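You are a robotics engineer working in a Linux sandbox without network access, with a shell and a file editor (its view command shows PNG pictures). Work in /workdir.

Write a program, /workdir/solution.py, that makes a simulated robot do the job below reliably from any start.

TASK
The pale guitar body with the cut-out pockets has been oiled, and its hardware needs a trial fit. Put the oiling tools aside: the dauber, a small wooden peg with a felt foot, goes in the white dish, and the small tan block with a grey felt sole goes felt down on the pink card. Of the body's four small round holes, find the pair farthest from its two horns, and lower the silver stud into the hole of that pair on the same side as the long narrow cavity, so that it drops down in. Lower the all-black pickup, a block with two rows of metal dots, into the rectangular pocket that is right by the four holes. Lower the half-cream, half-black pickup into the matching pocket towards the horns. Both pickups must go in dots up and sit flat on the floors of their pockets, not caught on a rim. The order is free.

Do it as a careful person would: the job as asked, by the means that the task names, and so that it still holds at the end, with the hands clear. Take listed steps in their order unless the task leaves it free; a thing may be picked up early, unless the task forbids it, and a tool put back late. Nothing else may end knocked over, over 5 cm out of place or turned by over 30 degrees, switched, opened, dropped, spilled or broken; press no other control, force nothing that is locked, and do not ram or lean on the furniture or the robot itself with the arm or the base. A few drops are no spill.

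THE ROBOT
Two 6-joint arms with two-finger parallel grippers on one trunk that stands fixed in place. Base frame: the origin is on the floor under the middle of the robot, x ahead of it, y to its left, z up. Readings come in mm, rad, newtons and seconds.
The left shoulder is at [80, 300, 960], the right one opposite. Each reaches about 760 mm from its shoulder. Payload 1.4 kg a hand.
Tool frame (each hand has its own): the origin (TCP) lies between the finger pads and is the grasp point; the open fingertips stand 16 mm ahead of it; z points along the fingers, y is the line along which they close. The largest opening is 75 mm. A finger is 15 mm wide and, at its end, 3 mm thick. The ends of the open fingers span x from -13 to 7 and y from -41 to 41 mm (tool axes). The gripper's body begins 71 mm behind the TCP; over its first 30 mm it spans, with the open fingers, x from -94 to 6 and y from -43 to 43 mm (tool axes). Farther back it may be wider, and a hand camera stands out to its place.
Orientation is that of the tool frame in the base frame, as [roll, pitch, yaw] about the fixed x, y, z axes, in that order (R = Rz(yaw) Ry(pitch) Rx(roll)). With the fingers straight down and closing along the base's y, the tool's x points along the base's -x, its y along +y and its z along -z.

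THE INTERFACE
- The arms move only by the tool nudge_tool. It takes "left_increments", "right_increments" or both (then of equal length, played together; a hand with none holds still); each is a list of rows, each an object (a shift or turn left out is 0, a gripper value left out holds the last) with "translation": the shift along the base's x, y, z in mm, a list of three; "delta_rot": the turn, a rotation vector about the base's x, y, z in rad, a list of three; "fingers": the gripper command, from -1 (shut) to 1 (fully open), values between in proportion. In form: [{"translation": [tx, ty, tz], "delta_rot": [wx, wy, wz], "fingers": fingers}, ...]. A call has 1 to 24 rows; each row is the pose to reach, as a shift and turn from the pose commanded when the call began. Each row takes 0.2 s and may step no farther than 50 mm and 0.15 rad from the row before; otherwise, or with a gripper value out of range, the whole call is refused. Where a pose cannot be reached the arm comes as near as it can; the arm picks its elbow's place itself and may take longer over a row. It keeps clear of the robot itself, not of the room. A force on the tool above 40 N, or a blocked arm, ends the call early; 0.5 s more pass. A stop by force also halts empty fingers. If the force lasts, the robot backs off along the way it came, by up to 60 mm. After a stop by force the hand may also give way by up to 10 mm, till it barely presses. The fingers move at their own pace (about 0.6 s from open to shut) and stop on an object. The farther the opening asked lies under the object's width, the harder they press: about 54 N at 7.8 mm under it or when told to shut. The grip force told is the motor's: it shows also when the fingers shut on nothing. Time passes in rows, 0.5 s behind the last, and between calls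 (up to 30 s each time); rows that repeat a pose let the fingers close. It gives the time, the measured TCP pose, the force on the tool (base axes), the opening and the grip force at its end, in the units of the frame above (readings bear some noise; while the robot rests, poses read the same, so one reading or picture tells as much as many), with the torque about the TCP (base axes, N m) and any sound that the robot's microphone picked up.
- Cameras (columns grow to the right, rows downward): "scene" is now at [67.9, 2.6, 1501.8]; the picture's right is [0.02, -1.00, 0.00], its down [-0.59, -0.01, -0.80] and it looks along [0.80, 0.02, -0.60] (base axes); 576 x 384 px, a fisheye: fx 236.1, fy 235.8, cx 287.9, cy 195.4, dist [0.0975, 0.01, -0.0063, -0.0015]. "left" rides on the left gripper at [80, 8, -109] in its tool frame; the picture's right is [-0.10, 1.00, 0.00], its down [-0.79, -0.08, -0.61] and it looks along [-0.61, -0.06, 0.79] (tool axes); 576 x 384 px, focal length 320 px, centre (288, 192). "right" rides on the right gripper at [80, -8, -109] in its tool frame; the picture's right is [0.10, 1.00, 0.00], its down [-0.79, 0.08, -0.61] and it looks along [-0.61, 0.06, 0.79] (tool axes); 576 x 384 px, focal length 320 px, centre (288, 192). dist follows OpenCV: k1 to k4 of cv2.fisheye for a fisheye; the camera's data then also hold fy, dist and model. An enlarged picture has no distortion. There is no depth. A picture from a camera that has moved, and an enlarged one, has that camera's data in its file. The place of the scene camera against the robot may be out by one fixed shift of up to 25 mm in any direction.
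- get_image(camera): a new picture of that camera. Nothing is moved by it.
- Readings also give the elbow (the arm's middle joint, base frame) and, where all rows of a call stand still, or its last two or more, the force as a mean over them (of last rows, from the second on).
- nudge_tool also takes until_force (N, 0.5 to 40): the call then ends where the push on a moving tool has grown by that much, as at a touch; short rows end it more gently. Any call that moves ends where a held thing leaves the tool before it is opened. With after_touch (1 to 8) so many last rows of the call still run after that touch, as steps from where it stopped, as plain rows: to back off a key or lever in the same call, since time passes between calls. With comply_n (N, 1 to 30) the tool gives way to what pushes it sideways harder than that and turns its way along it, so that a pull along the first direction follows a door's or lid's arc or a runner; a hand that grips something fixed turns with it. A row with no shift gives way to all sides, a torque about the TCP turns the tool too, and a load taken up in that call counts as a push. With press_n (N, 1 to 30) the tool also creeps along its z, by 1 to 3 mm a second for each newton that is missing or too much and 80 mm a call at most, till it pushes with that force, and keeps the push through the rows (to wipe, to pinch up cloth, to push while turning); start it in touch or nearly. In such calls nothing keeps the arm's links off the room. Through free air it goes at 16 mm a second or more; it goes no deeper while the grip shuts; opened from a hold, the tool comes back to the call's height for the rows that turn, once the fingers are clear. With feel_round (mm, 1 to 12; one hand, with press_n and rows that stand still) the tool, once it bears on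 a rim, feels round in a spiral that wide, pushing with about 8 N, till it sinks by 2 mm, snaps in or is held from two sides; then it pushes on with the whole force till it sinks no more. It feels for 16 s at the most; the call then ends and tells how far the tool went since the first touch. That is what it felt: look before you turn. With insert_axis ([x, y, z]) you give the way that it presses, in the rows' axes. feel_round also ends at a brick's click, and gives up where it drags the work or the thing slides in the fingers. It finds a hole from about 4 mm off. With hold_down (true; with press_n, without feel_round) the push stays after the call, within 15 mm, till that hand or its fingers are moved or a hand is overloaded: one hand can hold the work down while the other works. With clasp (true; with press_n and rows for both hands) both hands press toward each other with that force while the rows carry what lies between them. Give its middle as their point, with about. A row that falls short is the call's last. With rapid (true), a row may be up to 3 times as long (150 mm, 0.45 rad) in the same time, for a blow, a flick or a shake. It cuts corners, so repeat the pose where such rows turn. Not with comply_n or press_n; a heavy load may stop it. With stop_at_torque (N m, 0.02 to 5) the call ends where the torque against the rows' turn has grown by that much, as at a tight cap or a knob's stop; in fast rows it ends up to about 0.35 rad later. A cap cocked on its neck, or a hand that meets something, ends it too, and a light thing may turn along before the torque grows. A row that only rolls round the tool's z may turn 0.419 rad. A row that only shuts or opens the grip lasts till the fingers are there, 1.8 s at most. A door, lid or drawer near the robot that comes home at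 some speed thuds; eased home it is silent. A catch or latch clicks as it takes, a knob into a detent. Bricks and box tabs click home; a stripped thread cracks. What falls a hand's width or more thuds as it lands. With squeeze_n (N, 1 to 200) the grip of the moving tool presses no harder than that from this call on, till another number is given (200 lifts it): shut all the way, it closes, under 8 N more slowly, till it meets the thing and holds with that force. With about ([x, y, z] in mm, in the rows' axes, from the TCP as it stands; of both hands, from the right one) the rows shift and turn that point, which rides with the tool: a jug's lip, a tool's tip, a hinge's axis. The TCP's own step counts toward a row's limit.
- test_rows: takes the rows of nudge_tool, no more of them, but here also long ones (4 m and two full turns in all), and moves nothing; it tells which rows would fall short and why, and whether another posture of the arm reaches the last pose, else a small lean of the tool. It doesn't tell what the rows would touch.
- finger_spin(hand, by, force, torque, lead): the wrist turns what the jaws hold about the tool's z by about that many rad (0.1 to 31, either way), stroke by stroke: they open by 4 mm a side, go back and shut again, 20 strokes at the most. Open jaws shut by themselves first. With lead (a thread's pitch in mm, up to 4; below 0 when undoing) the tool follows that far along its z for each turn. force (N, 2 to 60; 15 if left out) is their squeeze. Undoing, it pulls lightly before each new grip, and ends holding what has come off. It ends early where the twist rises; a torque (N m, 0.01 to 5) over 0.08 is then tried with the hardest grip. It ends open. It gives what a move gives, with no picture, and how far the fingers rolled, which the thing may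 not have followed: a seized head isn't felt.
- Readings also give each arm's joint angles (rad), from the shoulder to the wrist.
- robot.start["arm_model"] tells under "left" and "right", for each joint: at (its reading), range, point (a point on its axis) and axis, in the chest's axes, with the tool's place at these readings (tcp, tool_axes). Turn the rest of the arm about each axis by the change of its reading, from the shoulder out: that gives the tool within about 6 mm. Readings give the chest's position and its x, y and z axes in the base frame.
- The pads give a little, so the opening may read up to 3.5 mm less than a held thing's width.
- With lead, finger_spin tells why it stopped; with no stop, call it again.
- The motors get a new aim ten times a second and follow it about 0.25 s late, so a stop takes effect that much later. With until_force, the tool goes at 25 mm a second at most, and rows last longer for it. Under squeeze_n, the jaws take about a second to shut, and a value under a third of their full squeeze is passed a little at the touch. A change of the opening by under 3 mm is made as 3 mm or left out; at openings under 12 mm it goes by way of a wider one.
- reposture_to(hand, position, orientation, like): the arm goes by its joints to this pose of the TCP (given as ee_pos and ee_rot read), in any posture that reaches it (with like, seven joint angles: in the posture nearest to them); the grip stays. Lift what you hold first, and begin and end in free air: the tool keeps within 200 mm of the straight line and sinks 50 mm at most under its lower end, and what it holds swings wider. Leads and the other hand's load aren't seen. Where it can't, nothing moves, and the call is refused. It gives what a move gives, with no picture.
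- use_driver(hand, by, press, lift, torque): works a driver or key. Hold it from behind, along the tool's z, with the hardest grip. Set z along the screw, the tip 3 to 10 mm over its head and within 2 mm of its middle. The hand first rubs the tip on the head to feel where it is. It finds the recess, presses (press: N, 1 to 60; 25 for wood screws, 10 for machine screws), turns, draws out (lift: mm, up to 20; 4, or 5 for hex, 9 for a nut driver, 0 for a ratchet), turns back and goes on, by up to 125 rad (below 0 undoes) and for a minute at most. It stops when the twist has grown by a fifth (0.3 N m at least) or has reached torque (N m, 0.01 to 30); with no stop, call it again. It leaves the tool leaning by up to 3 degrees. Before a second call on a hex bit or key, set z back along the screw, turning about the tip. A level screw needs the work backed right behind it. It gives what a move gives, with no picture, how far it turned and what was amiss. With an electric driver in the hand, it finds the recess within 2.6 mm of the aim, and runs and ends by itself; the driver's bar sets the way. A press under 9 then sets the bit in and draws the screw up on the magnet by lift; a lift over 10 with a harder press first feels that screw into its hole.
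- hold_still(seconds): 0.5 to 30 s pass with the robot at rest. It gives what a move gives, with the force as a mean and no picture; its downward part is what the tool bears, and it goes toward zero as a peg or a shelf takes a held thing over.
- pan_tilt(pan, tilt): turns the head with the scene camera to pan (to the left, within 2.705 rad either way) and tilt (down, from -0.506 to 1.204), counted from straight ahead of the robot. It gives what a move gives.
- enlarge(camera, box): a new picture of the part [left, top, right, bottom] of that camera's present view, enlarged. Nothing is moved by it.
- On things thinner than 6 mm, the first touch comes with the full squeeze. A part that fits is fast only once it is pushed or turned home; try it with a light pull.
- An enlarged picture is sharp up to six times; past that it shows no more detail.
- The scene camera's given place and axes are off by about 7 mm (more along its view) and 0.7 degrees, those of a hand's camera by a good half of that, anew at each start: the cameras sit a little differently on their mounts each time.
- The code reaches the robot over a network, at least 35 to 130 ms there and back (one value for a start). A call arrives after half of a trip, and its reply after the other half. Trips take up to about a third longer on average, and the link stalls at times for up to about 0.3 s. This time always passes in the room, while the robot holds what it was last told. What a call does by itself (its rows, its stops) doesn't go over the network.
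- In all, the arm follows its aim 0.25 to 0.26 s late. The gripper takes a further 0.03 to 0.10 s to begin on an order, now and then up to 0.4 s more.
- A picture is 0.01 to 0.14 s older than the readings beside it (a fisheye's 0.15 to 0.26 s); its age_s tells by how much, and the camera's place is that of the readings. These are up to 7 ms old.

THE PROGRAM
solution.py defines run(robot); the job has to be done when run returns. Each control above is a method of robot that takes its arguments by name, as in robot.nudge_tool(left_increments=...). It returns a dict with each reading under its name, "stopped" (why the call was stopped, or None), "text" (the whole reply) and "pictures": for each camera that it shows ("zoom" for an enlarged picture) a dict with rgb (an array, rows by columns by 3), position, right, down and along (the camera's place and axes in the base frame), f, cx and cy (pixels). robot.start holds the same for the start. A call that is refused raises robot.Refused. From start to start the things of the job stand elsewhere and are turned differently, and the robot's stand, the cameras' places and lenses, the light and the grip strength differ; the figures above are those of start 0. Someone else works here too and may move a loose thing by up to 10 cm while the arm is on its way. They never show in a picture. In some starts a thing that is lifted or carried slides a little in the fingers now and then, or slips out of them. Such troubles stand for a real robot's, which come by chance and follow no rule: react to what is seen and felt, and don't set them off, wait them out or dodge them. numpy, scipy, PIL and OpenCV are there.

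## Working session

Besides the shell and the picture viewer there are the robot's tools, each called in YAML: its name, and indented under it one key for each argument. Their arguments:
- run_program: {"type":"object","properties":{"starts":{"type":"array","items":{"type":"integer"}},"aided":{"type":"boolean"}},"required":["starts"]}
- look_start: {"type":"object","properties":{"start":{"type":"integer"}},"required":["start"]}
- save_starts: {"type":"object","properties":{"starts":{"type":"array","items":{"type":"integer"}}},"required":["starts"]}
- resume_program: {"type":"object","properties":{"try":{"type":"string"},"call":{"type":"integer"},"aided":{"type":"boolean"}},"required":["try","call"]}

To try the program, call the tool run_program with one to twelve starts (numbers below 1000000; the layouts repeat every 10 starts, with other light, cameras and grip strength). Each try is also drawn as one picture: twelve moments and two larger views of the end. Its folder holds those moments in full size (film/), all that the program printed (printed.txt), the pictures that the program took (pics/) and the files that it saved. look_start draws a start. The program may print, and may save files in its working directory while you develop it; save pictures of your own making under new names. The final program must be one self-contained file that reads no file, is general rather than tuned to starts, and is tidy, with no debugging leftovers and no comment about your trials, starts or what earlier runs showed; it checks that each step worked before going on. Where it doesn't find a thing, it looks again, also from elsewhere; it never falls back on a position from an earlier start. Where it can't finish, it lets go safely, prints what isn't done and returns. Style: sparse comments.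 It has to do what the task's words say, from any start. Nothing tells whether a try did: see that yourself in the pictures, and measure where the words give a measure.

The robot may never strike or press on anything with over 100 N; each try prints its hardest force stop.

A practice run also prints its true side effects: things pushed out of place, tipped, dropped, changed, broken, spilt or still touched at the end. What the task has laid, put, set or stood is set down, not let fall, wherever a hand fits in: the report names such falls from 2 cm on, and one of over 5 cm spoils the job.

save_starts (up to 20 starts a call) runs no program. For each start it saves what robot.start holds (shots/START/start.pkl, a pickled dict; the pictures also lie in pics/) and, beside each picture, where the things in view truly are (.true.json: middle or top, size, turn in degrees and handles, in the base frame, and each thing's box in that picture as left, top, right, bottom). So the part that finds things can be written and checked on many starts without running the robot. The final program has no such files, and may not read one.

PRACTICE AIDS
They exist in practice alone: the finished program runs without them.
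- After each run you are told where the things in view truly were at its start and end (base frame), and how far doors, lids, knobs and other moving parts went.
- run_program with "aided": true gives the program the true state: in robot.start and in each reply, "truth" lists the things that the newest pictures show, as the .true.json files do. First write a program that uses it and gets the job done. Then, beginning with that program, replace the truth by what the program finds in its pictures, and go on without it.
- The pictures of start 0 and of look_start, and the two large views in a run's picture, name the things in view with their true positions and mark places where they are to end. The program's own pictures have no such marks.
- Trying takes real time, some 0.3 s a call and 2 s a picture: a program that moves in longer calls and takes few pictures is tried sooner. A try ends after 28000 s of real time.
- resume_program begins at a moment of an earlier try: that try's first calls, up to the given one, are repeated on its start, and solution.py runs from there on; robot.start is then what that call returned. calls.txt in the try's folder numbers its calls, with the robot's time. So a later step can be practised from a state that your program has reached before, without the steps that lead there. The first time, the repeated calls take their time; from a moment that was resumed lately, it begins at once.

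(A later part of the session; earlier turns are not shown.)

```bash
cd /workdir/dev; cat parts/f_world.py
```

```text
# ---------------------------------------------------------------- what stands where

class World:
    """The bench as the head camera and the hand cameras see it."""

    CORNER, CELLS = np.array([320.0, -740.0]), (300, 740)  # the mapped area, 2 mm to the cell

    def __init__(self, robot):
        self.robot = robot
        self.things = make_things()
        self.dish = self.things[5]
        self.guitar = self.lens = self.plan = None
        self.pan, self.eye_errors = 0.0, {}
        cells = np.indices(self.CELLS).transpose(1, 2, 0)
        self.grid = np.dstack([self.CORNER + 2.0 * cells, np.full(self.CELLS, BENCH)])

    def ground(self, points):
        cell = np.clip(apply(inv(self.guitar), points)[..., :2] + 250.5, 0, 499).astype(int)
        return RELIEF[cell[..., 0], cell[..., 1]]

    def heights(self, margin, but=None):
        """Height map of the guitar and the known things, widened by the margin."""
        heights = self.ground(self.grid)
        for thing in self.things:
            if thing.T is not None and thing is not but:
                points = apply(thing.T, thing.shape.points)
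                corners = ((points[:, :2] - self.CORNER)[:, ::-1] / 2).round().astype(np.int32)
                patch = cv2.fillConvexPoly(np.zeros_like(heights), cv2.convexHull(corners), points[:, 2].max())
                heights = np.maximum(heights, patch)
        return widened(heights, margin / 2)

    def cell(self, points):
        cell = np.clip((points[..., :2] - self.CORNER) / 2 + 0.5, 0, np.array(self.CELLS) - 1).astype(int)
        return cell[..., 0], cell[..., 1]

    def clearance(self, heights, points):
        return (points[..., 2] - heights[self.cell(points)]).min()

    def guitar_model(self, view, T):
        tall = [apply(thing.T, thing.shape.points) for thing in self.things if thing.T is not None]
        hidden = view.cover([apply(T @ inv(self.guitar), points) for points in tall if points[:, 2].max() > TOP + 3])
        return Edges(view, T, *GUITAR_EDGES, hidden)

    def model(self, thing, near, depth=np.inf):
        """A thing's edges up to that depth behind its middle, less those that are hidden while it is near that pose."""
        def edges(view, T):
            points, directions, shades = thing.shape.outline(view, T)
            camera = T @ inv(near)
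            eye, at = inv(camera)[:3, 3], apply(near, points)
            rays = at[:, None] + unit(eye - at)[:, None] * np.arange(5.0, 120, 4)[:, None]
            seen = (self.ground(rays) < rays[..., 2] + 1).all(1) & (points[:, :2] @ unit(inv(T)[:2, 3]) > -depth)
            if self.dish.T is not None and thing is not self.dish:
                wall = np.abs(np.linalg.norm(rays[..., :2] - self.dish.T[:2, 3], axis=2) - 35) < 3
                seen &= ~(wall & (rays[..., 2] < BENCH + DISH_HEIGHT)).any(1)
            nearer = np.linalg.norm((near[:3, 3] - eye)[:2]) - 15
            before = [apply(camera @ other.T, other.shape.points) for other in self.things
                      if other.T is not None and other is not thing and other.grips
                      and (np.linalg.norm((other.T[:3, 3] - eye)[:2]) < nearer or other.T[2, 3] > near[2, 3] + 1)]
            return Edges(view, T, points[seen], directions[seen], shades[seen], view.cover(before))
        return edges

    # ---- head camera

    @property
    def eye_error(self):
        return self.eye_errors.get(self.pan, np.eye(4))

    def aim_head(self, pan):
        self.pan = pan
        self.robot.pan_tilt(pan=pan, tilt=0.8)
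        self.lens = self.robot.get_image(camera="scene")["pictures"]["scene"]

    def head_view(self, centre, reach):
        """Enlarged picture of the head camera round a point."""
        lens = self.lens
        eye = View(lens).told @ self.eye_error
        seen = apply(inv(eye), centre)
        K = np.array([[lens["f"], 0, lens["cx"]], [0, lens["fy"], lens["cy"]], [0, 0, 1]])
        middle = cv2.fisheye.distortPoints((seen[:2] / seen[2]).reshape(1, 1, 2), K, np.array(lens["dist"]))[0, 0]
        half = max(1.05 * lens["f"] * reach / np.linalg.norm(seen), 36)
        middle = np.clip(middle, half, np.array(lens["rgb"].shape[1::-1]) - half)
        reply = self.robot.enlarge(camera="scene", box=[int(v) for v in np.r_[middle - half, middle + half]])
        return View(reply["pictures"]["zoom"])

    def take_tiles(self):
        return [self.head_view(np.array([580.0, y, BENCH]), 270) for y in (-150, 150, -480, 480)]

    def plan_view(self, tiles, eye):
        """The tiles joined into one picture that looks straight down, a millimetre of bench to the pixel."""
        strips = []
        for first in range(0, 2 * self.CELLS[0] + 60, 60):
            x, y = np.mgrid[first:first + 60, :2 * self.CELLS[1]] + self.CORNER[:, None, None]
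            seen = apply(inv(eye), np.dstack([x, y, np.full(x.shape, BENCH)]))
            total, weights = 0, 1e-6
            for tile in tiles:
                pixels = tile.pixels(seen)
                inset = np.clip(np.minimum(pixels, tile.size - 1 - pixels).min(-1), 0, None)
                weight = (inset * (tile.sample(tile.hidden, pixels) == 0))[..., None] ** 4
                total, weights = total + weight * tile.sample(tile.rgb, pixels), weights + weight
            strips.append(np.uint8(total / weights + 0.5))
        cy, cx = eye[:2, 3] - self.CORNER + 0.5
        view = View({"rgb": np.vstack(strips), "f": eye[2, 3] - BENCH, "cx": cx, "cy": cy, "position": eye[:3, 3],
                     "right": [0, 1, 0], "down": [1, 0, 0], "along": [0, 0, -1]})
        view.hidden = widened(np.uint8(~view.rgb.any(2)), 3)
        view.measure_tints(np.s_[140:420:4, 140:-140:4])
        return view

    def match_guitar(self, plan):
        """Rough pose of the guitar, from sliding and turning its outline over the plan view."""
        cells = self.grid[::2, ::2] + [0, 0, TOP - BENCH]
        light = plan.sample(cv2.GaussianBlur(plan.tint[..., 0], (0, 0), 4), plan.pixels(apply(inv(plan.told), cells)))
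        slope = np.dstack(np.gradient(light))
        slope = cv2.GaussianBlur(slope / (np.linalg.norm(slope, axis=2, keepdims=True) + 0.03), (0, 0), 1.2)
        slope = np.pad(slope, ((60, 60), (60, 60), (0, 0)))
        matches = []
        for yaw in np.arange(0, 360, 4) * DEG:
            points, directions = (part @ turn(yaw * UP).T for part in GUITAR_EDGES[:2])
            pattern = np.zeros((121, 121, 2), np.float32)
            np.add.at(pattern, tuple((points[:, :2].T / 4 + 60.5).astype(int)), np.cross(directions, UP)[:, :2])
            merit = cv2.matchTemplate(slope, pattern, cv2.TM_CCORR)
            matches.append((merit.max(), pose(cells[np.unravel_index(merit.argmax(), merit.shape)], yaw * UP)))
        return max(matches, key=lambda match: match[0])[1]

    def survey(self):
        """Looks over the whole bench. At each new pan the guitar, level and of known size, corrects the camera."""
        tiles = self.take_tiles()
        eye, before = tiles[0].told @ self.eye_error, self.guitar
        for anew in (before is None, True):
            guess = self.match_guitar(self.plan_view(tiles, eye)) if anew else before
            camera, shift = (0.02, 10) if self.pan in self.eye_errors else (1, 3 if anew else 0.1)
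            prior = spread([20 * camera] * 3, [0.7 * DEG * camera] * 3,
                           [shift, shift, 0.01], [1e-5, 1e-5, min(shift, 4) * DEG])
            found = fit(tiles[:2], self.guitar_model, lambda x: inv(nudged(eye, x[:6])) @ nudged(guess, x[6:]),
                        prior, [14, 14, 10, 10, 8, 6, 4, 3, 2])
            if found.share > 0.7:
                break
        else:
            raise Failed("the guitar body is not to be seen")
        self.eye_errors[self.pan] = inv(tiles[0].told) @ nudged(eye, found.x[:6])
        self.guitar = nudged(guess, found.x[6:])
        self.plan = self.plan_view(tiles, tiles[0].told @ self.eye_error)
        for thing in self.things:
            if thing.T is not None and thing.T[2, 3] > BENCH + 8:  # it rides on the guitar
                thing.T = self.guitar @ inv(before) @ thing.T

    def candidates(self, thing, plan, leeway):
        """Poses at which the plan view has the thing's colours, the likeliest first."""
        step = 1 if thing.foot < 10 else 2
        spots = np.dstack([self.grid[..., :2], widened(self.ground(self.grid), thing.foot / 2)])[::step, ::step]
        seen = apply(inv(plan.told), spots).astype(np.float32)
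        turns = [turn(yaw * UP) for yaw in np.arange(0, max(thing.period, DEG), 15 * DEG)]
        merit = np.zeros((len(turns), *spots.shape[:2]), np.float32)
        for points, tint, weight in thing.probes:
            mean, sigma = np.float32(TINTS[tint])
            likeness = np.exp(-0.5 * (((plan.tint - mean) / sigma) ** 2).sum(2) / (leeway if weight > 0 else 1))
            for k, R in enumerate(turns):
                for offset in np.float32(points @ R.T @ plan.told[:3, :3]):
                    merit[k] += weight / len(points) * plan.sample(likeness, plan.pixels(seen + offset))
        best, found = merit.max(0), []
        for _ in range(16):
            at = np.unravel_index(best.argmax(), best.shape)
            found.append((best[at], pose(spots[at], turns[merit[(slice(None), *at)].argmax()])))
            best[np.linalg.norm(spots[..., :2] - spots[at][:2], axis=2) < 11] = -1
        return found

    def refine(self, thing, T, view, eye, reach=6):
        """The thing's pose on its support near T, and the share of its edges that the view shows there."""
        scale = view.f / np.linalg.norm(T[:3, 3] - eye[:3, 3])
        prior = spread([reach, reach, 0.1], [1e-4, 1e-4, 8 * DEG if thing.period else 1e-4])
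        problem = [view], self.model(thing, T), lambda x: inv(eye) @ nudged(T, x), prior
        fits = [fit(*problem, NEAR[4:])]
        fits += [fit(*problem, NEAR[2:], (int(reach * scale) + 2, 2), np.r_[np.zeros(5), yaw * DEG])
                 for yaw in ((0, 6, -6) if thing.period else (0,))]
        found = max(fits, key=lambda one: one.hits)
        return nudged(T, found.x), found.share * (found.hits > 12)

    def inspect(self, thing, T, arm):
        if arm:
            return self.refine(thing, T, self.hand_view(arm, apply(T, 2 * thing.shape.points)), arm.tool @ arm.mount)
        view = self.head_view(T[:3, 3], 90)
        return self.refine(thing, T, view, view.told @ self.eye_error)

    def search(self, thing, plan, leeway, arm=None):
        others = [one.T for one in self.things if one is not thing and one.T is not None and one.grips and thing.grips]
        rated = []
        for merit, T in self.candidates(thing, plan, leeway):
            T, share = self.refine(thing, T, plan, plan.told)
            if merit > 0.2 and share > 0.4 and all(np.linalg.norm((T - other)[:3, 3]) > 19 for other in others):
                rated.append((merit + 2 * share, T))
        rated.sort(key=lambda entry: -entry[0])
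        guesses = [T for rating, T in rated if rating > rated[0][0] - 0.45]
        return self.confirm(thing, guesses, 0.75 if arm else 0.6, arm)

    def confirm(self, thing, guesses, least, arm=None):
        """Sets the thing's pose by the guess that a close look, with the head's or a hand's camera, bears out best."""
        thing.T = None
        for guess in guesses:
            T, share = self.inspect(thing, guess, arm) if least < 0.93 else (None, 0)
            if share > least:
                thing.T, least = T, share + 0.08
        return thing.T is not None

    def review(self, seats):
        """Finds each thing where it was or belongs, else anywhere on the bench, also with the head turned aside."""
        missing = list(self.things)
        for pan, leeway in ((0.0, 1), (0.3, 2), (-0.3, 4)):
            self.aim_head(pan)
            try:
                self.survey()
            except Failed as why:
                print(why)
                continue
            for thing in list(missing):
                known = [thing.T] if thing.T is not None else []
                seat = [self.guitar @ seats[thing]] if thing in seats else []
                sunk = known and seat and np.linalg.norm((known[0] - seat[0])[:3, 3]) < 8  # its outline lies in shadow
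                least = 0.55 if sunk else 0.7
                if (self.confirm(thing, known, least) or self.confirm(thing, seat, 0.65)
                        or self.search(thing, self.plan, leeway)):
                    missing.remove(thing)
            if not missing:
                return
        if self.guitar is None:
            raise Failed("there is no guitar body to work on")
        for thing in missing:
            thing.T = None

    # ---- hand cameras

    def hand_view(self, arm, points=None):
        """A picture of the hand's camera, enlarged round the points if there are any."""
        if points is None:
            view = View(self.robot.get_image(camera=arm.side)["pictures"][arm.side])
        else:
            pixels = arm.lens.pixels(apply(inv(arm.tool @ arm.mount), points))
            low, high = pixels.min(0), pixels.max(0)
            half = arm.lens.size / 2 * np.clip(((high - low + 36) / arm.lens.size).max(), 0.2, 1)
            middle = np.clip((low + high) / 2, half, arm.lens.size - half)
            reply = self.robot.enlarge(camera=arm.side, box=[int(v) for v in np.r_[middle - half, middle + half]])
            view = View(reply["pictures"]["zoom"])
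        view.hidden = view.cover([apply(inv(arm.mount), solid) for solid in hand_solids(arm.gap)], int(view.f / 120))
        return view

    def scout(self, arm, thing):
        """Searches the part of the bench that the hand's camera sees."""
        view = self.hand_view(arm)
        self.sight_guitar(arm, [view])
        return self.search(thing, self.plan_view([view], arm.tool @ arm.mount), 2, arm)

    def sight(self, arm, views, model, T, prior, reach):
        """Fits a model standing near T together with the arm's errors. Returns its pose, or None if it isn't there."""
        reading = views[0].told @ inv(arm.told_mount)
        arm.arrive(reading)
        corrected, screws, n = arm.corrector(reading), arm.screws(reading), len(arm.error)

        def search(cov, twist):
            return best_fit(views, model, lambda x: inv(corrected(arm.error + x[:n]) @ arm.mount) @ nudged(T, x[n:]),
                            block_diag(cov, prior), (reach, 3), np.r_[np.zeros(n - 6), twist, np.zeros(6)])
        found = search(arm.cov, np.zeros(6))
        if found.share < 0.7:  # the wrist may have settled otherwise than it reads
            loose = screws * np.array([[0.2], [0.2], [0.3], [1.5], [1], [1]]) * DEG
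            cov = arm.cov + block_diag(np.zeros((n - 6, n - 6)), loose.T @ loose + spread([3] * 3, [0] * 3))
            roll = np.r_[0, 0, 0, views[0].told[:3, 2]]
            twists = np.outer((0, 2, -2), screws[3]) if arm.calibrated else np.outer((3, -3, 6, -6), roll)
            other = max((search(cov, twist * DEG) for twist in twists), key=lambda result: result.hits)
            found = other if other.hits > 1.1 * found.hits else found
        if found.share < 0.55 or found.hits < 25:
            return None
        arm.error, arm.cov = arm.error + found.x[:n], found.cov[:n, :n]
        return nudged(T, found.x[n:])

    def sight_guitar(self, arm, views, reach=18):
        prior = spread([0.2] * 3, [0.05 * DEG] * 3)
        return self.sight(arm, views, self.guitar_model, self.guitar, prior, reach) is not None

    def sight_thing(self, arm, thing, view, reach):
        prior = spread([reach / 2, reach / 2, 0.5], [0.2 * DEG, 0.2 * DEG, 6 * DEG if thing.period else 1e-4])
        distance = np.linalg.norm(thing.T[:3, 3] - (arm.tool @ arm.mount)[:3, 3])
        T = self.sight(arm, [view], self.model(thing, thing.T), thing.T, prior, int(reach * view.f / distance))
        if T is not None:
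            thing.T = pose([*T[:2, 3], thing.T[2, 3]], turn_between(thing.T, T)[2] * UP) @ pose(rot=thing.T[:3, :3])
        return T is not None

    def sight_held(self, arm, view):
        """Measures how the thing lies in the fingers: between the pads it may slide down, and seldom swings."""
        thing, pivot = arm.held, pose(PAD)
        own = inv(pivot) @ arm.first_hold
        last = twist_between(pivot, arm.hold @ inv(own))
        down = np.r_[-arm.tool[2, :3], 0, 0, 0]
        grazing = thing.period and unit((inv(arm.hold) @ arm.mount)[:3, 3] - thing.grip_height * UP)[2] < 0.3
        model = self.model(thing, arm.tool @ arm.hold, 0 if grazing else np.inf)  # a far edge then blurs into the near
        problem = [view], model, lambda x: inv(arm.mount) @ nudged(pivot, x) @ own
        firm, loose = (spread([3, 0.5, 3], np.array([1.2, swing, 1.2]) * DEG) for swing in (0.15, 2))
        millimetre = int(view.f / 130)
        fits = [fit(*problem, firm, [millimetre + 2] * 2 + NEAR[2:], start=last + slide * down)
                for slide in np.arange(-1.5, 10, 1.5)]
        fits.append(best_fit(*problem, loose, (8 * millimetre, 3), last))
        fits = [one for one in fits if one.share > 0.5 and one.hits > 25]
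        if not fits:
            raise Failed(f"the {thing.name} does not lie in the fingers as it should")
        found = max(fits, key=lambda one: one.merit - min(np.linalg.norm((one.x - last)[:3]) / 25, 0.12)
                    - 0.03 * (one.x[4] / DEG) ** 2)
        arm.hold = nudged(pivot, found.x) @ own
        thing.T = arm.tool @ arm.hold

    def sight_swing(self, arm):
        """Measures how far a thing that hangs clear has swung between the pads."""
        thing, pivot = arm.held, pose(PAD)
        view = self.hand_view(arm, apply(thing.T, 1.1 * thing.shape.points))
        model, down = self.model(thing, thing.T), np.r_[-arm.tool[2, :3], 0, 0, 0]
        prior, reaches = spread([3, 0.5, 3], np.array([1.2, 0.15, 1.2]) * DEG), [int(view.f / 130) + 2] * 2 + NEAR[2:]
        rated = []
        for degrees, slide in itertools.product(range(-18, 19, 3), (-1.5, 0, 1.5, 3)):
            own = pose(rot=[0, degrees * DEG, 0]) @ inv(pivot) @ arm.first_hold
            found = fit([view], model, lambda x: inv(arm.mount) @ nudged(pivot, x) @ own, prior, reaches,
                        start=slide * down)
            rated.append((found.merit - np.linalg.norm(found.x[:3]) / 50 - abs(degrees) / 250, own, found.x))
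        _, own, x = max(rated, key=lambda entry: entry[0])
        arm.first_hold, arm.hold = pivot @ own, nudged(pivot, x) @ own
        thing.T = arm.tool @ arm.hold

    def sight_seated(self, arm, thing, play):
        """Measures how high and how level a thing lies in an opening that leaves it so much play."""
        view = self.hand_view(arm, apply(thing.T, 1.3 * thing.shape.points))
        self.sight_guitar(arm, [self.hand_view(arm), view])
        prior = spread([play, play, 3], [play * DEG] * 3)
        T = self.sight(arm, [view], self.model(thing, thing.T), thing.T, prior, int(view.f / 30))
        if T is not None:
            thing.T = T

    def calibrate(self, arm):
        """Finds the hand's camera against its own fingers, then the arm's errors against the guitar."""
        offset = self.guitar[:3, 3] - arm.shoulder
        at = arm.shoulder + unit(offset * [1, 1, 0]) * min(np.linalg.norm(offset[:2]) - 150, 470)
        for height in (110, 80, 140):
            arm.move(arm.eased(pose([*at[:2], TOP + height], hand_axes(arm.azimuth(at), 25 * DEG))), gap=75)
            view = self.hand_view(arm)
            hidden, view.hidden = view.hidden, np.zeros_like(view.hidden)
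            edges = finger_edges(arm.gap)
            found = fit([view], lambda v, T: Edges(v, T, *edges), lambda x: inv(nudged(arm.told_mount, x)),
                        spread([5] * 3, [0.4 * DEG] * 3), [20, 20, 14, 10, 8, 6, 4, 3, 2], (20, 2))
            if found.share > 0.6:
                arm.mount, view.hidden = nudged(arm.told_mount, found.x), hidden
                if self.sight_guitar(arm, [view], 66):
                    arm.calibrated = True
                    return
        raise Failed(f"the {arm.side} hand's camera does not find its bearings")
```

```bash
cd /workdir/dev; cat parts/g_job.py
```

```text
# ---------------------------------------------------------------- choosing grips

Grip = namedtuple("Grip", "cost arm tool width")
TILTS = np.arange(15, 56, 2.5) * DEG
LOOKOUTS = (-130, 520, 45), (-260, 380, 0), (-230, 230, 0), (-200, 140, 30)  # from the guitar: x, y, degrees inward


def opening(width):
    return min(width + 18, 75)


def grips(world, heights, arms, thing, T, opened=opening, kinds=None):
    """The best grip on a thing at T for each arm, pair of faces and tilt of the hand."""
    point = apply(T, thing.grip_height * UP)
    found = {}
    for arm, (angle, width, short) in itertools.product(arms, kinds or thing.grips):
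        azimuth, body = arm.azimuth(point), arm.body(opened(width))
        if thing.period:
            headings = bearing(T[:, 0]) + angle + np.array([0, np.pi])
        else:
            headings = azimuth + np.arange(-60, 61, 15) * DEG
        for heading, tilt in itertools.product(headings, TILTS):
            aside = abs(wrap(heading - azimuth))
            if aside > 110 * DEG:
                continue
            tool = pose(point - short * turn(heading * UP)[:, 0], hand_axes(heading, tilt)) @ pose(-PAD)
            room = min(arm.room(tool), arm.room(raised(tool, 15)) + 0.05)
            clear = world.clearance(heights, apply(tool, body)) if room > 0.1 else -1
            if clear < 2:
                continue
            cost = 8 * max(0.45 - room, 0) + 0.4 * aside ** 2 + 2 * (tilt - 30 * DEG) ** 2 + 0.3 * max(6 - clear, 0)
            cost += 0.5 * (width > 60) + 0.02 * short
            key = arm.side, angle, short, tilt
            if key not in found or cost < found[key].cost:
                found[key] = Grip(cost, arm, tool, width)
    return found


def cheapest(found):
    return min(found, key=lambda grip: grip.cost, default=Grip(np.inf, None, None, 0))


def pairing(picks, places):
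    """The cheapest pair of grips that agree in arm, faces and tilt, with its cost."""
    pairs = [(pick.cost + places[key].cost, pick, places[key]) for key, pick in picks.items() if key in places]
    return min(pairs, key=lambda pair: pair[0], default=(np.inf, None, None))


# ---------------------------------------------------------------- the job

class Job:
    def __init__(self, robot):
        self.robot = robot
        self.world = World(robot)
        self.arms = [Arm(robot, side) for side in ("left", "right")]
        self.dauber, self.block, self.cream, self.black, self.stud, self.dish, self.card = self.world.things
        self.seats = {self.cream: NECK_POCKET, self.black: BRIDGE_POCKET, self.stud: STUD_HOLE}
        self.play = {self.cream: 3.0, self.black: 3.0, self.stud: 0.35}
        self.holders = {self.dauber: self.dish, self.block: self.card}
        self.order = [self.dauber, self.block, self.cream, self.black, self.stud]
        self.setbacks, self.misses = Counter(), Counter()

    def goal(self, thing):
        if thing in self.seats:
            return self.world.guitar @ self.seats[thing]
        holder = self.holders[thing]
        return raised(holder.T, 2 if holder is self.card else 3.5)

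    def started(self, thing):
        """Whether this is the stud, and it sticks in its hole."""
        if thing is not self.stud or thing.T is None:
            return False
        return thing.T[2, 3] < TOP - 3 and np.linalg.norm((thing.T - self.goal(thing))[:2, 3]) < 8

    def release_pose(self, thing, goal):
        """Where the thing is let go: the fingers have no room in a pocket or a hole."""
        return raised(goal, {self.stud: 26, self.cream: 12, self.black: 12}.get(thing, 0))

    def relays(self, thing, heights, picks, places):
        """Ways by a bare spot of the bench or of the guitar's top, where the thing can be taken anew."""
        world = self.world
        tint = world.plan.sample(world.plan.tint, world.plan.pixels(apply(inv(world.plan.told), world.grid)))
        taken = (np.abs(tint) > [0.45, 0.06, 0.08]).any(2) | (heights > BENCH + 1)
        supports = [(BENCH, widened(np.uint8(taken), 4), np.arange(560, 380, -5))]
        if thing.period:  # broad enough to bridge the holes
            supports.append((TOP, widened(np.uint8(heights != TOP), 4), np.arange(440, 620, 5)))
        foot = box(np.linspace(-1, 1, 9), np.linspace(-1, 1, 5), [0]) * thing.shape.points.max(0)
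        ys = world.guitar[1, 3] + np.arange(-130, 171, 20)
        options = []
        for (level, taken, xs), y, yaw in itertools.product(supports, ys, np.arange(0, 180, 20) * DEG):
            spots = (pose((x, y, level), yaw * UP) for x in xs)
            spot = next((T for T in spots if not taken[world.cell(apply(T, foot))].any()), None)
            if spot is not None:
                between = grips(world, heights, self.arms, thing, spot)
                first, second = pairing(picks, between), pairing(between, places)
                options.append((first[0] + second[0], *first[1:], spot))
        return options

    def drags(self, thing, heights):
        """Ways to draw a thing over the bench, pinched at any angle, to where it can be taken squarely."""
        world, points = self.world, apply(thing.T, thing.shape.points)
        kinds = [(a, np.ptp(thing.shape.points @ turn(a * UP)[:, 1]), 0) for a in np.arange(0, 180, 15) * DEG]
        pinches = self.wary(thing, grips(world, heights, self.arms, thing, thing.T, kinds=kinds)).values()
        front = apply(world.guitar, GUITAR_EDGES[0])[:, 0].min()  # the bench is sure to reach that far
        for course, length in itertools.product(np.arange(80, 281, 20) * DEG, (30, 60, 90)):
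            way = np.linspace(0, length, 10)[1:, None, None] * turn(course * UP)[:, 0]
            if heights[world.cell(points + way)].max() <= BENCH and (points + way)[..., 0].min() > front:
                pinch = cheapest(one for one in pinches if one.arm.room(pose(way[-1, 0]) @ one.tool) > 0.1
                                 and world.clearance(heights, apply(one.tool, one.arm.body(75)) + way) > 2)
                after = cheapest(grips(world, heights, self.arms, thing, pose(way[-1, 0]) @ thing.T).values())
                yield pinch.cost + after.cost + length / 300, pinch, way[-1, 0]

    def wary(self, thing, found):
        """The grips, with those of a kind that has failed made dearer."""
        return {key: grip._replace(cost=grip.cost + 0.3 * self.setbacks[thing, grip.arm, grip.width])
                for key, grip in found.items()}

    def choose(self, thing):
        """The grip for taking the thing, and what to do with it then."""
        world = self.world
        heights = world.heights(2, but=thing)
        if self.started(thing):  # held by its head's rim, it goes all the way with the fingers clear of the wood
            pick = cheapest(grips(world, heights, self.arms, thing, raised(thing.T, 6.2)).values())
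            if pick.arm is None:
                raise Failed("no arm can push the stud down")
            return pick, partial(self.press_home, pick.arm)
        picks = self.wary(thing, grips(world, heights, self.arms, thing, thing.T))
        if thing in (self.cream, self.black) and cheapest(picks.values()).cost > 2:
            cost, pinch, shift = min(self.drags(thing, heights), key=lambda option: option[0], default=(np.inf, 0, 0))
            if cost < cheapest(picks.values()).cost:
                return pinch, partial(self.drag, pinch.arm, shift)
        goal = self.release_pose(thing, self.goal(thing))
        eased = heights - 4 * (thing in self.seats)
        options = []
        for degrees in (0, 15, -15, 30, -30, 45, -45, 60, -60, 75, -75, 90) if thing is self.block else (0,):
            turned = goal @ pose(rot=degrees * DEG * UP)
            places = self.wary(thing, grips(world, eased, self.arms, thing, turned, lambda width: width + 8))
            cost, pick, place = pairing(picks, places)
            options.append((cost + abs(degrees) / 60, pick, place, None))
        if min(option[0] for option in options) > 1.5:
            options += [(cost + 1, *rest) for cost, *rest in self.relays(thing, heights, picks, places)]
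        cost, pick, place, spot = min(options, key=lambda option: option[0])
        if pick is None or cost == np.inf:
            raise Failed(f"no arm can bring the {thing.name} to its place")
        return pick, partial(self.put, place, spot)

    def cross(self, arm, goal, gap=None):
        """Takes the hand to a pose, just high enough above all that is known to stand on the way."""
        world = self.world
        heights = world.heights(12, but=arm.held)
        points = arm.body(max(arm.gap, gap or 0))
        if arm.held:
            points = np.vstack([points, apply(arm.hold, arm.held.shape.points)])
        start = arm.tool
        for level in min(start[2, 3], goal[2, 3]) + np.arange(0, 200, 8):
            ends = [arm.eased(raised(T, max(level - T[2, 3], 0))) for T in (start, goal)]
            way = [ends[0], *arm.path(*ends, 10)]
            if min(world.clearance(heights, apply(T, points)) for T in way) > 30:
                break
        if level > start[2, 3] + 3:
            arm.move(ends[0], step=20)
            arm.settle(ends[0], 8, 5, 3 * DEG, 2)
        arm.move(ends[1], gap=gap)
        if level > goal[2, 3] + 3:
            arm.move(arm.eased(goal), step=20)

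    def take(self, thing, grip):
        world, arm = self.world, grip.arm
        relative = inv(thing.T) @ grip.tool

        def approach(height):
            return arm.above(thing.T @ relative, height)

        def sight(reach):
            return world.sight_thing(arm, thing, world.hand_view(arm, apply(thing.T, 1.2 * thing.shape.points)), reach)

        def lost():
            if not self.started(thing):
                thing.T = None
            return Failed(f"the {thing.name} is not where it was")
        self.cross(arm, approach(55), opening(grip.width))
        world.sight_guitar(arm, [world.hand_view(arm)])
        if not sight(12):
            raise lost()
        arm.settle(approach(22), 2, 3, tries=3)
        if not sight(5):
            raise lost()
        arm.move(approach(4), step=8)
        sight(3)
        if not arm.settle(approach(0), 1.0, 1.2, tries=4) and not arm.settle(approach(0), 2.2, 2.2, 1.5 * DEG, 4):
            raise Failed(f"the fingers do not get round the {thing.name}")
        hold = inv(arm.tool) @ thing.T
        arm.set_gap(0)
        widths = [width for _, width, _ in thing.grips]
        least = grip.width if grip.width in widths else min(widths)  # pinched askew, it may turn square
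        if not least - 5 < arm.gap < grip.width + 2.5:
            arm.set_gap(opening(grip.width))
            raise Failed(f"the fingers did not close on the {thing.name}")
        arm.held, arm.origin = thing, thing.T
        arm.hold = arm.first_hold = pose((0, -apply(hold, thing.grip_height * UP)[1], 0)) @ hold

    def look(self, arm, goal):
        """Measures the held thing against the fingers, and the hand against the guitar if that is in view."""
        world, thing = self.world, arm.held
        points = np.vstack([apply(T, thing.shape.points) for T in (arm.tool @ arm.hold, goal)])
        views = [world.hand_view(arm), world.hand_view(arm, points)]
        world.sight_held(arm, views[1])
        seen = world.sight_guitar(arm, views)
        thing.T = arm.tool @ arm.hold
        return seen

    def sunk(self, arm, mouth):
        """Looks how far the held thing's foot is below the guitar's top."""
        if not self.look(arm, mouth):
            raise Failed("the guitar body is not where it was")
        return TOP - arm.held.T[2, 3]

    def hover(self, arm, aim, lengthwise, sideways):
        """Steers the held thing by sight till it hangs level just over the aim, within these tolerances."""
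        for _ in range(10):
            self.sunk(arm, aim)
            miss = twist_between(arm.held.T, aim)
            aside = miss[:3] @ arm.tool[:3, 1]
            skew = np.linalg.norm(miss[3:]) > 1.2 * DEG
            if miss[2] > -5 and np.linalg.norm(miss[:2]) < lengthwise and abs(aside) < sideways and not skew:
                return True
            step = 0.8 * np.r_[miss[:2], max(miss[2] + 3, -8), miss[3:] * skew]
            arm.move(nudged(arm.held.T, step) @ inv(arm.hold))
        return False

    def lift_clear(self, arm, mouth):
        for _ in range(7):
            arm.move(raised(arm.tool, min(TOP + 10 - arm.held.T[2, 3], 12)))
            if self.sunk(arm, mouth) < -6:
                return
        raise Failed(f"the {arm.held.name} is caught")

    def insert_pickup(self, arm, mouth, width):
        """Lowers the pickup into its pocket as far as the fingers can go without touching the wood."""
        thing, hand = arm.held, arm.body(width + 10)
        heights = self.world.heights(10, but=thing)
        ahead = np.cross(arm.tool[:3, 1], UP)
        for offset in (0, -1.3, 1.3, 0, -2.6, 2.6):  # sight is least sure along its own line
            if not self.hover(arm, pose(offset * ahead) @ mouth, 1.15, 1.15):
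                continue
            down, inside = 4.5 + thing.T[2, 3] - TOP, False
            for push in range(6):
                arm.move(raised(arm.tool, -min(down, 9)))
                sunk = self.sunk(arm, mouth)
                spare = min(self.world.clearance(heights, apply(arm.tool, hand)) - 2.5, 15 - sunk)
                inside = (inside or sunk > 2.5) and lean_of(thing.T) < 4 * DEG
                if inside and spare > -1.5 and (spare < 2 or push > 1 and sunk > 4):
                    return
                if not inside and (push or sunk > 2.5):
                    break
                down = spare if inside else 4.5 - sunk
            self.lift_clear(arm, mouth)
        raise Failed(f"the {thing.name} does not go into its pocket")

    def start_stud(self, arm, mouth):
        """Lets the stud's tip weave lightly over the snug hole, and pushes it in far enough to stand by itself."""
        left = arm.tool[:3, 1]
        ahead = np.cross(left, UP)
        rows = np.arange(-2, 109)
        weave = (np.outer(np.interp(rows, (0, 104, 108), (0, 7.5, 4)), ahead)
                 + np.outer(np.interp(rows, np.r_[0, 4:104:8, 104], np.r_[0, 3.2 * (-1) ** np.arange(13), 0]), left))
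        offsets = ((0, 0), (0, 0), (0, 0), (-1.5, 1), (1.5, -1), (-1.5, -1), (1.5, 1))
        for (farther, aside), deeper in zip(2 * offsets, itertools.cycle((2, 3.5, 1))):
            self.hover(arm, pose((farther - 3) * ahead + aside * left) @ mouth, 1.5, 0.7)
            touching = raised(arm.reading, TOP - deeper - self.stud.T[2, 3])
            descent = [(T, 0) for T in arm.path(arm.reading, touching, 2)]
            arm.press(8, 3, descent + [(pose(shift) @ touching, 0.7) for shift in weave])
            sunk, gain = self.sunk(arm, mouth), np.inf
            for force in (11, 12, 13, 14):  # in doubt, push on: pulling it out of the hole swings it in the fingers
                if -2 < sunk < 6.3 and (sunk > 2 or gain > 1):
                    arm.press(force, 4)
                    gain = self.sunk(arm, mouth) - sunk
                    sunk += gain
            if sunk >= 6.3:
                return
            self.lift_clear(arm, mouth)
            self.world.sight_swing(arm)
        raise Failed("the stud does not go into its hole")

    def press_home(self, arm):
        goal = self.goal(self.stud)
        height = self.stud.T[2, 3] - goal[2, 3]
        for force in (10, 12, 12, 13, 13, 14):
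            arm.press(force, min(height, 6))
            before, height = height, TOP - goal[2, 3] - self.sunk(arm, arm.held.T)
            if height < 0.7 or height < 3 and before - height < 0.4:
                break
        self.let_go(arm, self.stud.T)
        self.world.sight_seated(arm, self.stud, self.play[self.stud])

    def drag(self, arm, shift):
        arm.move(pose(shift + 2 * UP) @ arm.tool, step=6)
        self.let_go(arm, pose(shift) @ arm.origin)

    def set_down(self, arm, goal):
        """Lowers the held thing till it stands."""
        def height():
            return (arm.tool @ arm.hold)[2, 3] - goal[2, 3]
        arm.settle(raised(goal, max(height() - 12, 6)) @ inv(arm.hold), 2, 4, tries=3)
        stalls = 0
        for _ in range(8):
            before = height()
            if before < 0:
                return
            arm.move(raised(goal, -1.5 if before < 9 else 5) @ inv(arm.hold), step=8)
            stalls = stalls + 1 if before - height() < 0.7 else 0
            if stalls and height() < (3 if stalls == 1 else 14):  # it may have slid down in the fingers unseen
                return
        raise Failed(f"the {arm.held.name} does not go down")

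    def put(self, grip, spot=None):
        """Brings the held thing to its goal, or to the given spot, and lets it go."""
        world, arm, thing = self.world, grip.arm, grip.arm.held
        holder = self.holders.get(thing) if spot is None else None
        seated = spot is None and holder is None
        goal = self.goal(thing) if spot is None else spot
        spin = wrap(bearing((grip.tool @ arm.hold)[:, 0]) - bearing(goal[:, 0]))
        goal = goal @ pose(rot=(np.round(spin / np.pi) * np.pi if thing.period and not holder else spin) * UP)
        rim = TOP if seated else BENCH + DISH_HEIGHT if holder is self.dish else goal[2, 3]
        mouth = raised(goal, rim - goal[2, 3])
        self.cross(arm, arm.above(mouth @ inv(arm.hold), 18))
        if seated and thing is self.stud:
            self.start_stud(arm, mouth)
            goal = thing.T
        elif seated:
            self.insert_pickup(arm, mouth, grip.width)
        else:
            self.look(arm, mouth)
            if holder:
                if not world.sight_thing(arm, holder, world.hand_view(arm), 15):
                    raise Failed(f"the {holder.name} is not where it was")
                goal = pose(self.goal(thing)[:3, 3], goal[:3, :3])
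            self.set_down(arm, goal)
        self.let_go(arm, goal)
        if seated and thing is not self.stud:
            world.sight_seated(arm, thing, self.play[thing])

    def let_go(self, arm, T):
        wide = min(arm.gap + 12, 75)
        arm.set_gap(wide)
        for _ in range(3):
            if arm.gap < wide - 4:  # hemmed in, the fingers would drag what they press against
                arm.set_gap(0)
                arm.move(raised(arm.tool, 5))
                arm.set_gap(wide)
        arm.held.T, arm.held = T, None
        arm.move(arm.above(arm.tool, 25), step=10)

    def put_back(self, arm):
        """Sets the held thing down where it was taken, unless it is the stud and sticks in its hole."""
        if self.started(arm.held):
            self.let_go(arm, arm.held.T)
        else:
            self.cross(arm, raised(arm.origin, 18) @ inv(arm.hold))
            self.set_down(arm, arm.origin)
            self.let_go(arm, arm.origin)

    def withdraw(self, arm):
        """Frees the hand and takes it out of the way."""
        for chances in range(4, -1, -1):
            try:
                if arm.held:
                    arm.check_grip()
                if arm.held and chances > 1:
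                    self.put_back(arm)
                elif arm.held:
                    self.let_go(arm, arm.tool @ arm.hold)
                arm.move(arm.above(arm.tool, 50), step=15)
                arm.park()
                return
            except Failed as why:
                print(why)

    def calibrate(self):
        for arm in self.arms:
            if not arm.calibrated:
                try:
                    self.world.calibrate(arm)
                finally:
                    self.withdraw(arm)

    def seek(self, thing):
        """Looks with the hands' cameras, from the side and from the front, for a thing that the head does not find."""
        self.calibrate()
        for arm in self.arms:
            try:
                for x, y, heading in LOOKOUTS:
                    at = self.world.guitar[:3, 3] + [x, y * arm.sign, 130]
                    self.cross(arm, arm.eased(pose(at, hand_axes(-heading * arm.sign * DEG, 10 * DEG))), 75)
                    if self.world.scout(arm, thing):
                        return
            finally:
                self.withdraw(arm)
        raise Failed(f"the {thing.name} is not to be seen")

    def locate(self):
        self.world.review(self.seats)
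        for thing in self.world.things:
            if thing.T is None and self.misses[thing] < 2:
                try:
                    self.seek(thing)
                except Failed as why:
                    print(why)
                    self.misses[thing] += 1

    def attempt(self, thing):
        self.calibrate()
        pick, sequel = self.choose(thing)
        try:
            self.take(thing, pick)
            sequel()
        except Failed as why:
            print(why)
            self.setbacks[thing, pick.arm, pick.width] += 1
        finally:
            self.withdraw(pick.arm)

    def in_place(self, thing):
        if thing.T is None or self.holders.get(thing, thing).T is None:
            return False
        miss = inv(self.goal(thing)) @ thing.T
        across = self.play.get(thing, 11) + 3
        height = 1.6 if thing is self.stud else 5
        return np.linalg.norm(miss[:2, 3]) < across and abs(miss[2, 3]) < height and lean_of(miss) < 4 * DEG

    def work(self):
        for arm in self.arms:
            arm.travel(pose(arm.reading[:3, 3] + [-15, 0, 110], arm.reading[:3, :3]))
            arm.park()
        tries = dict.fromkeys(self.order, 8)
        while True:
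            self.locate()
            thing = next((thing for thing in self.order if tries[thing] and not self.in_place(thing)), None)
            if thing is None:
                return
            if thing.T is None or self.holders.get(thing, thing).T is None:
                tries[thing] = max(tries[thing] - 4, 0)
                continue
            tries[thing] -= 1
            try:
                self.attempt(thing)
            except Failed as why:
                print(why)


def run(robot):
    job = Job(robot)
    try:
        job.work()
    except (Failed, robot.Refused) as why:
        print(why)
    undone = [thing.name for thing in job.order if not job.in_place(thing)]
    print("Not in place: " + ", ".join(undone) if undone else "Everything is in place.")
```

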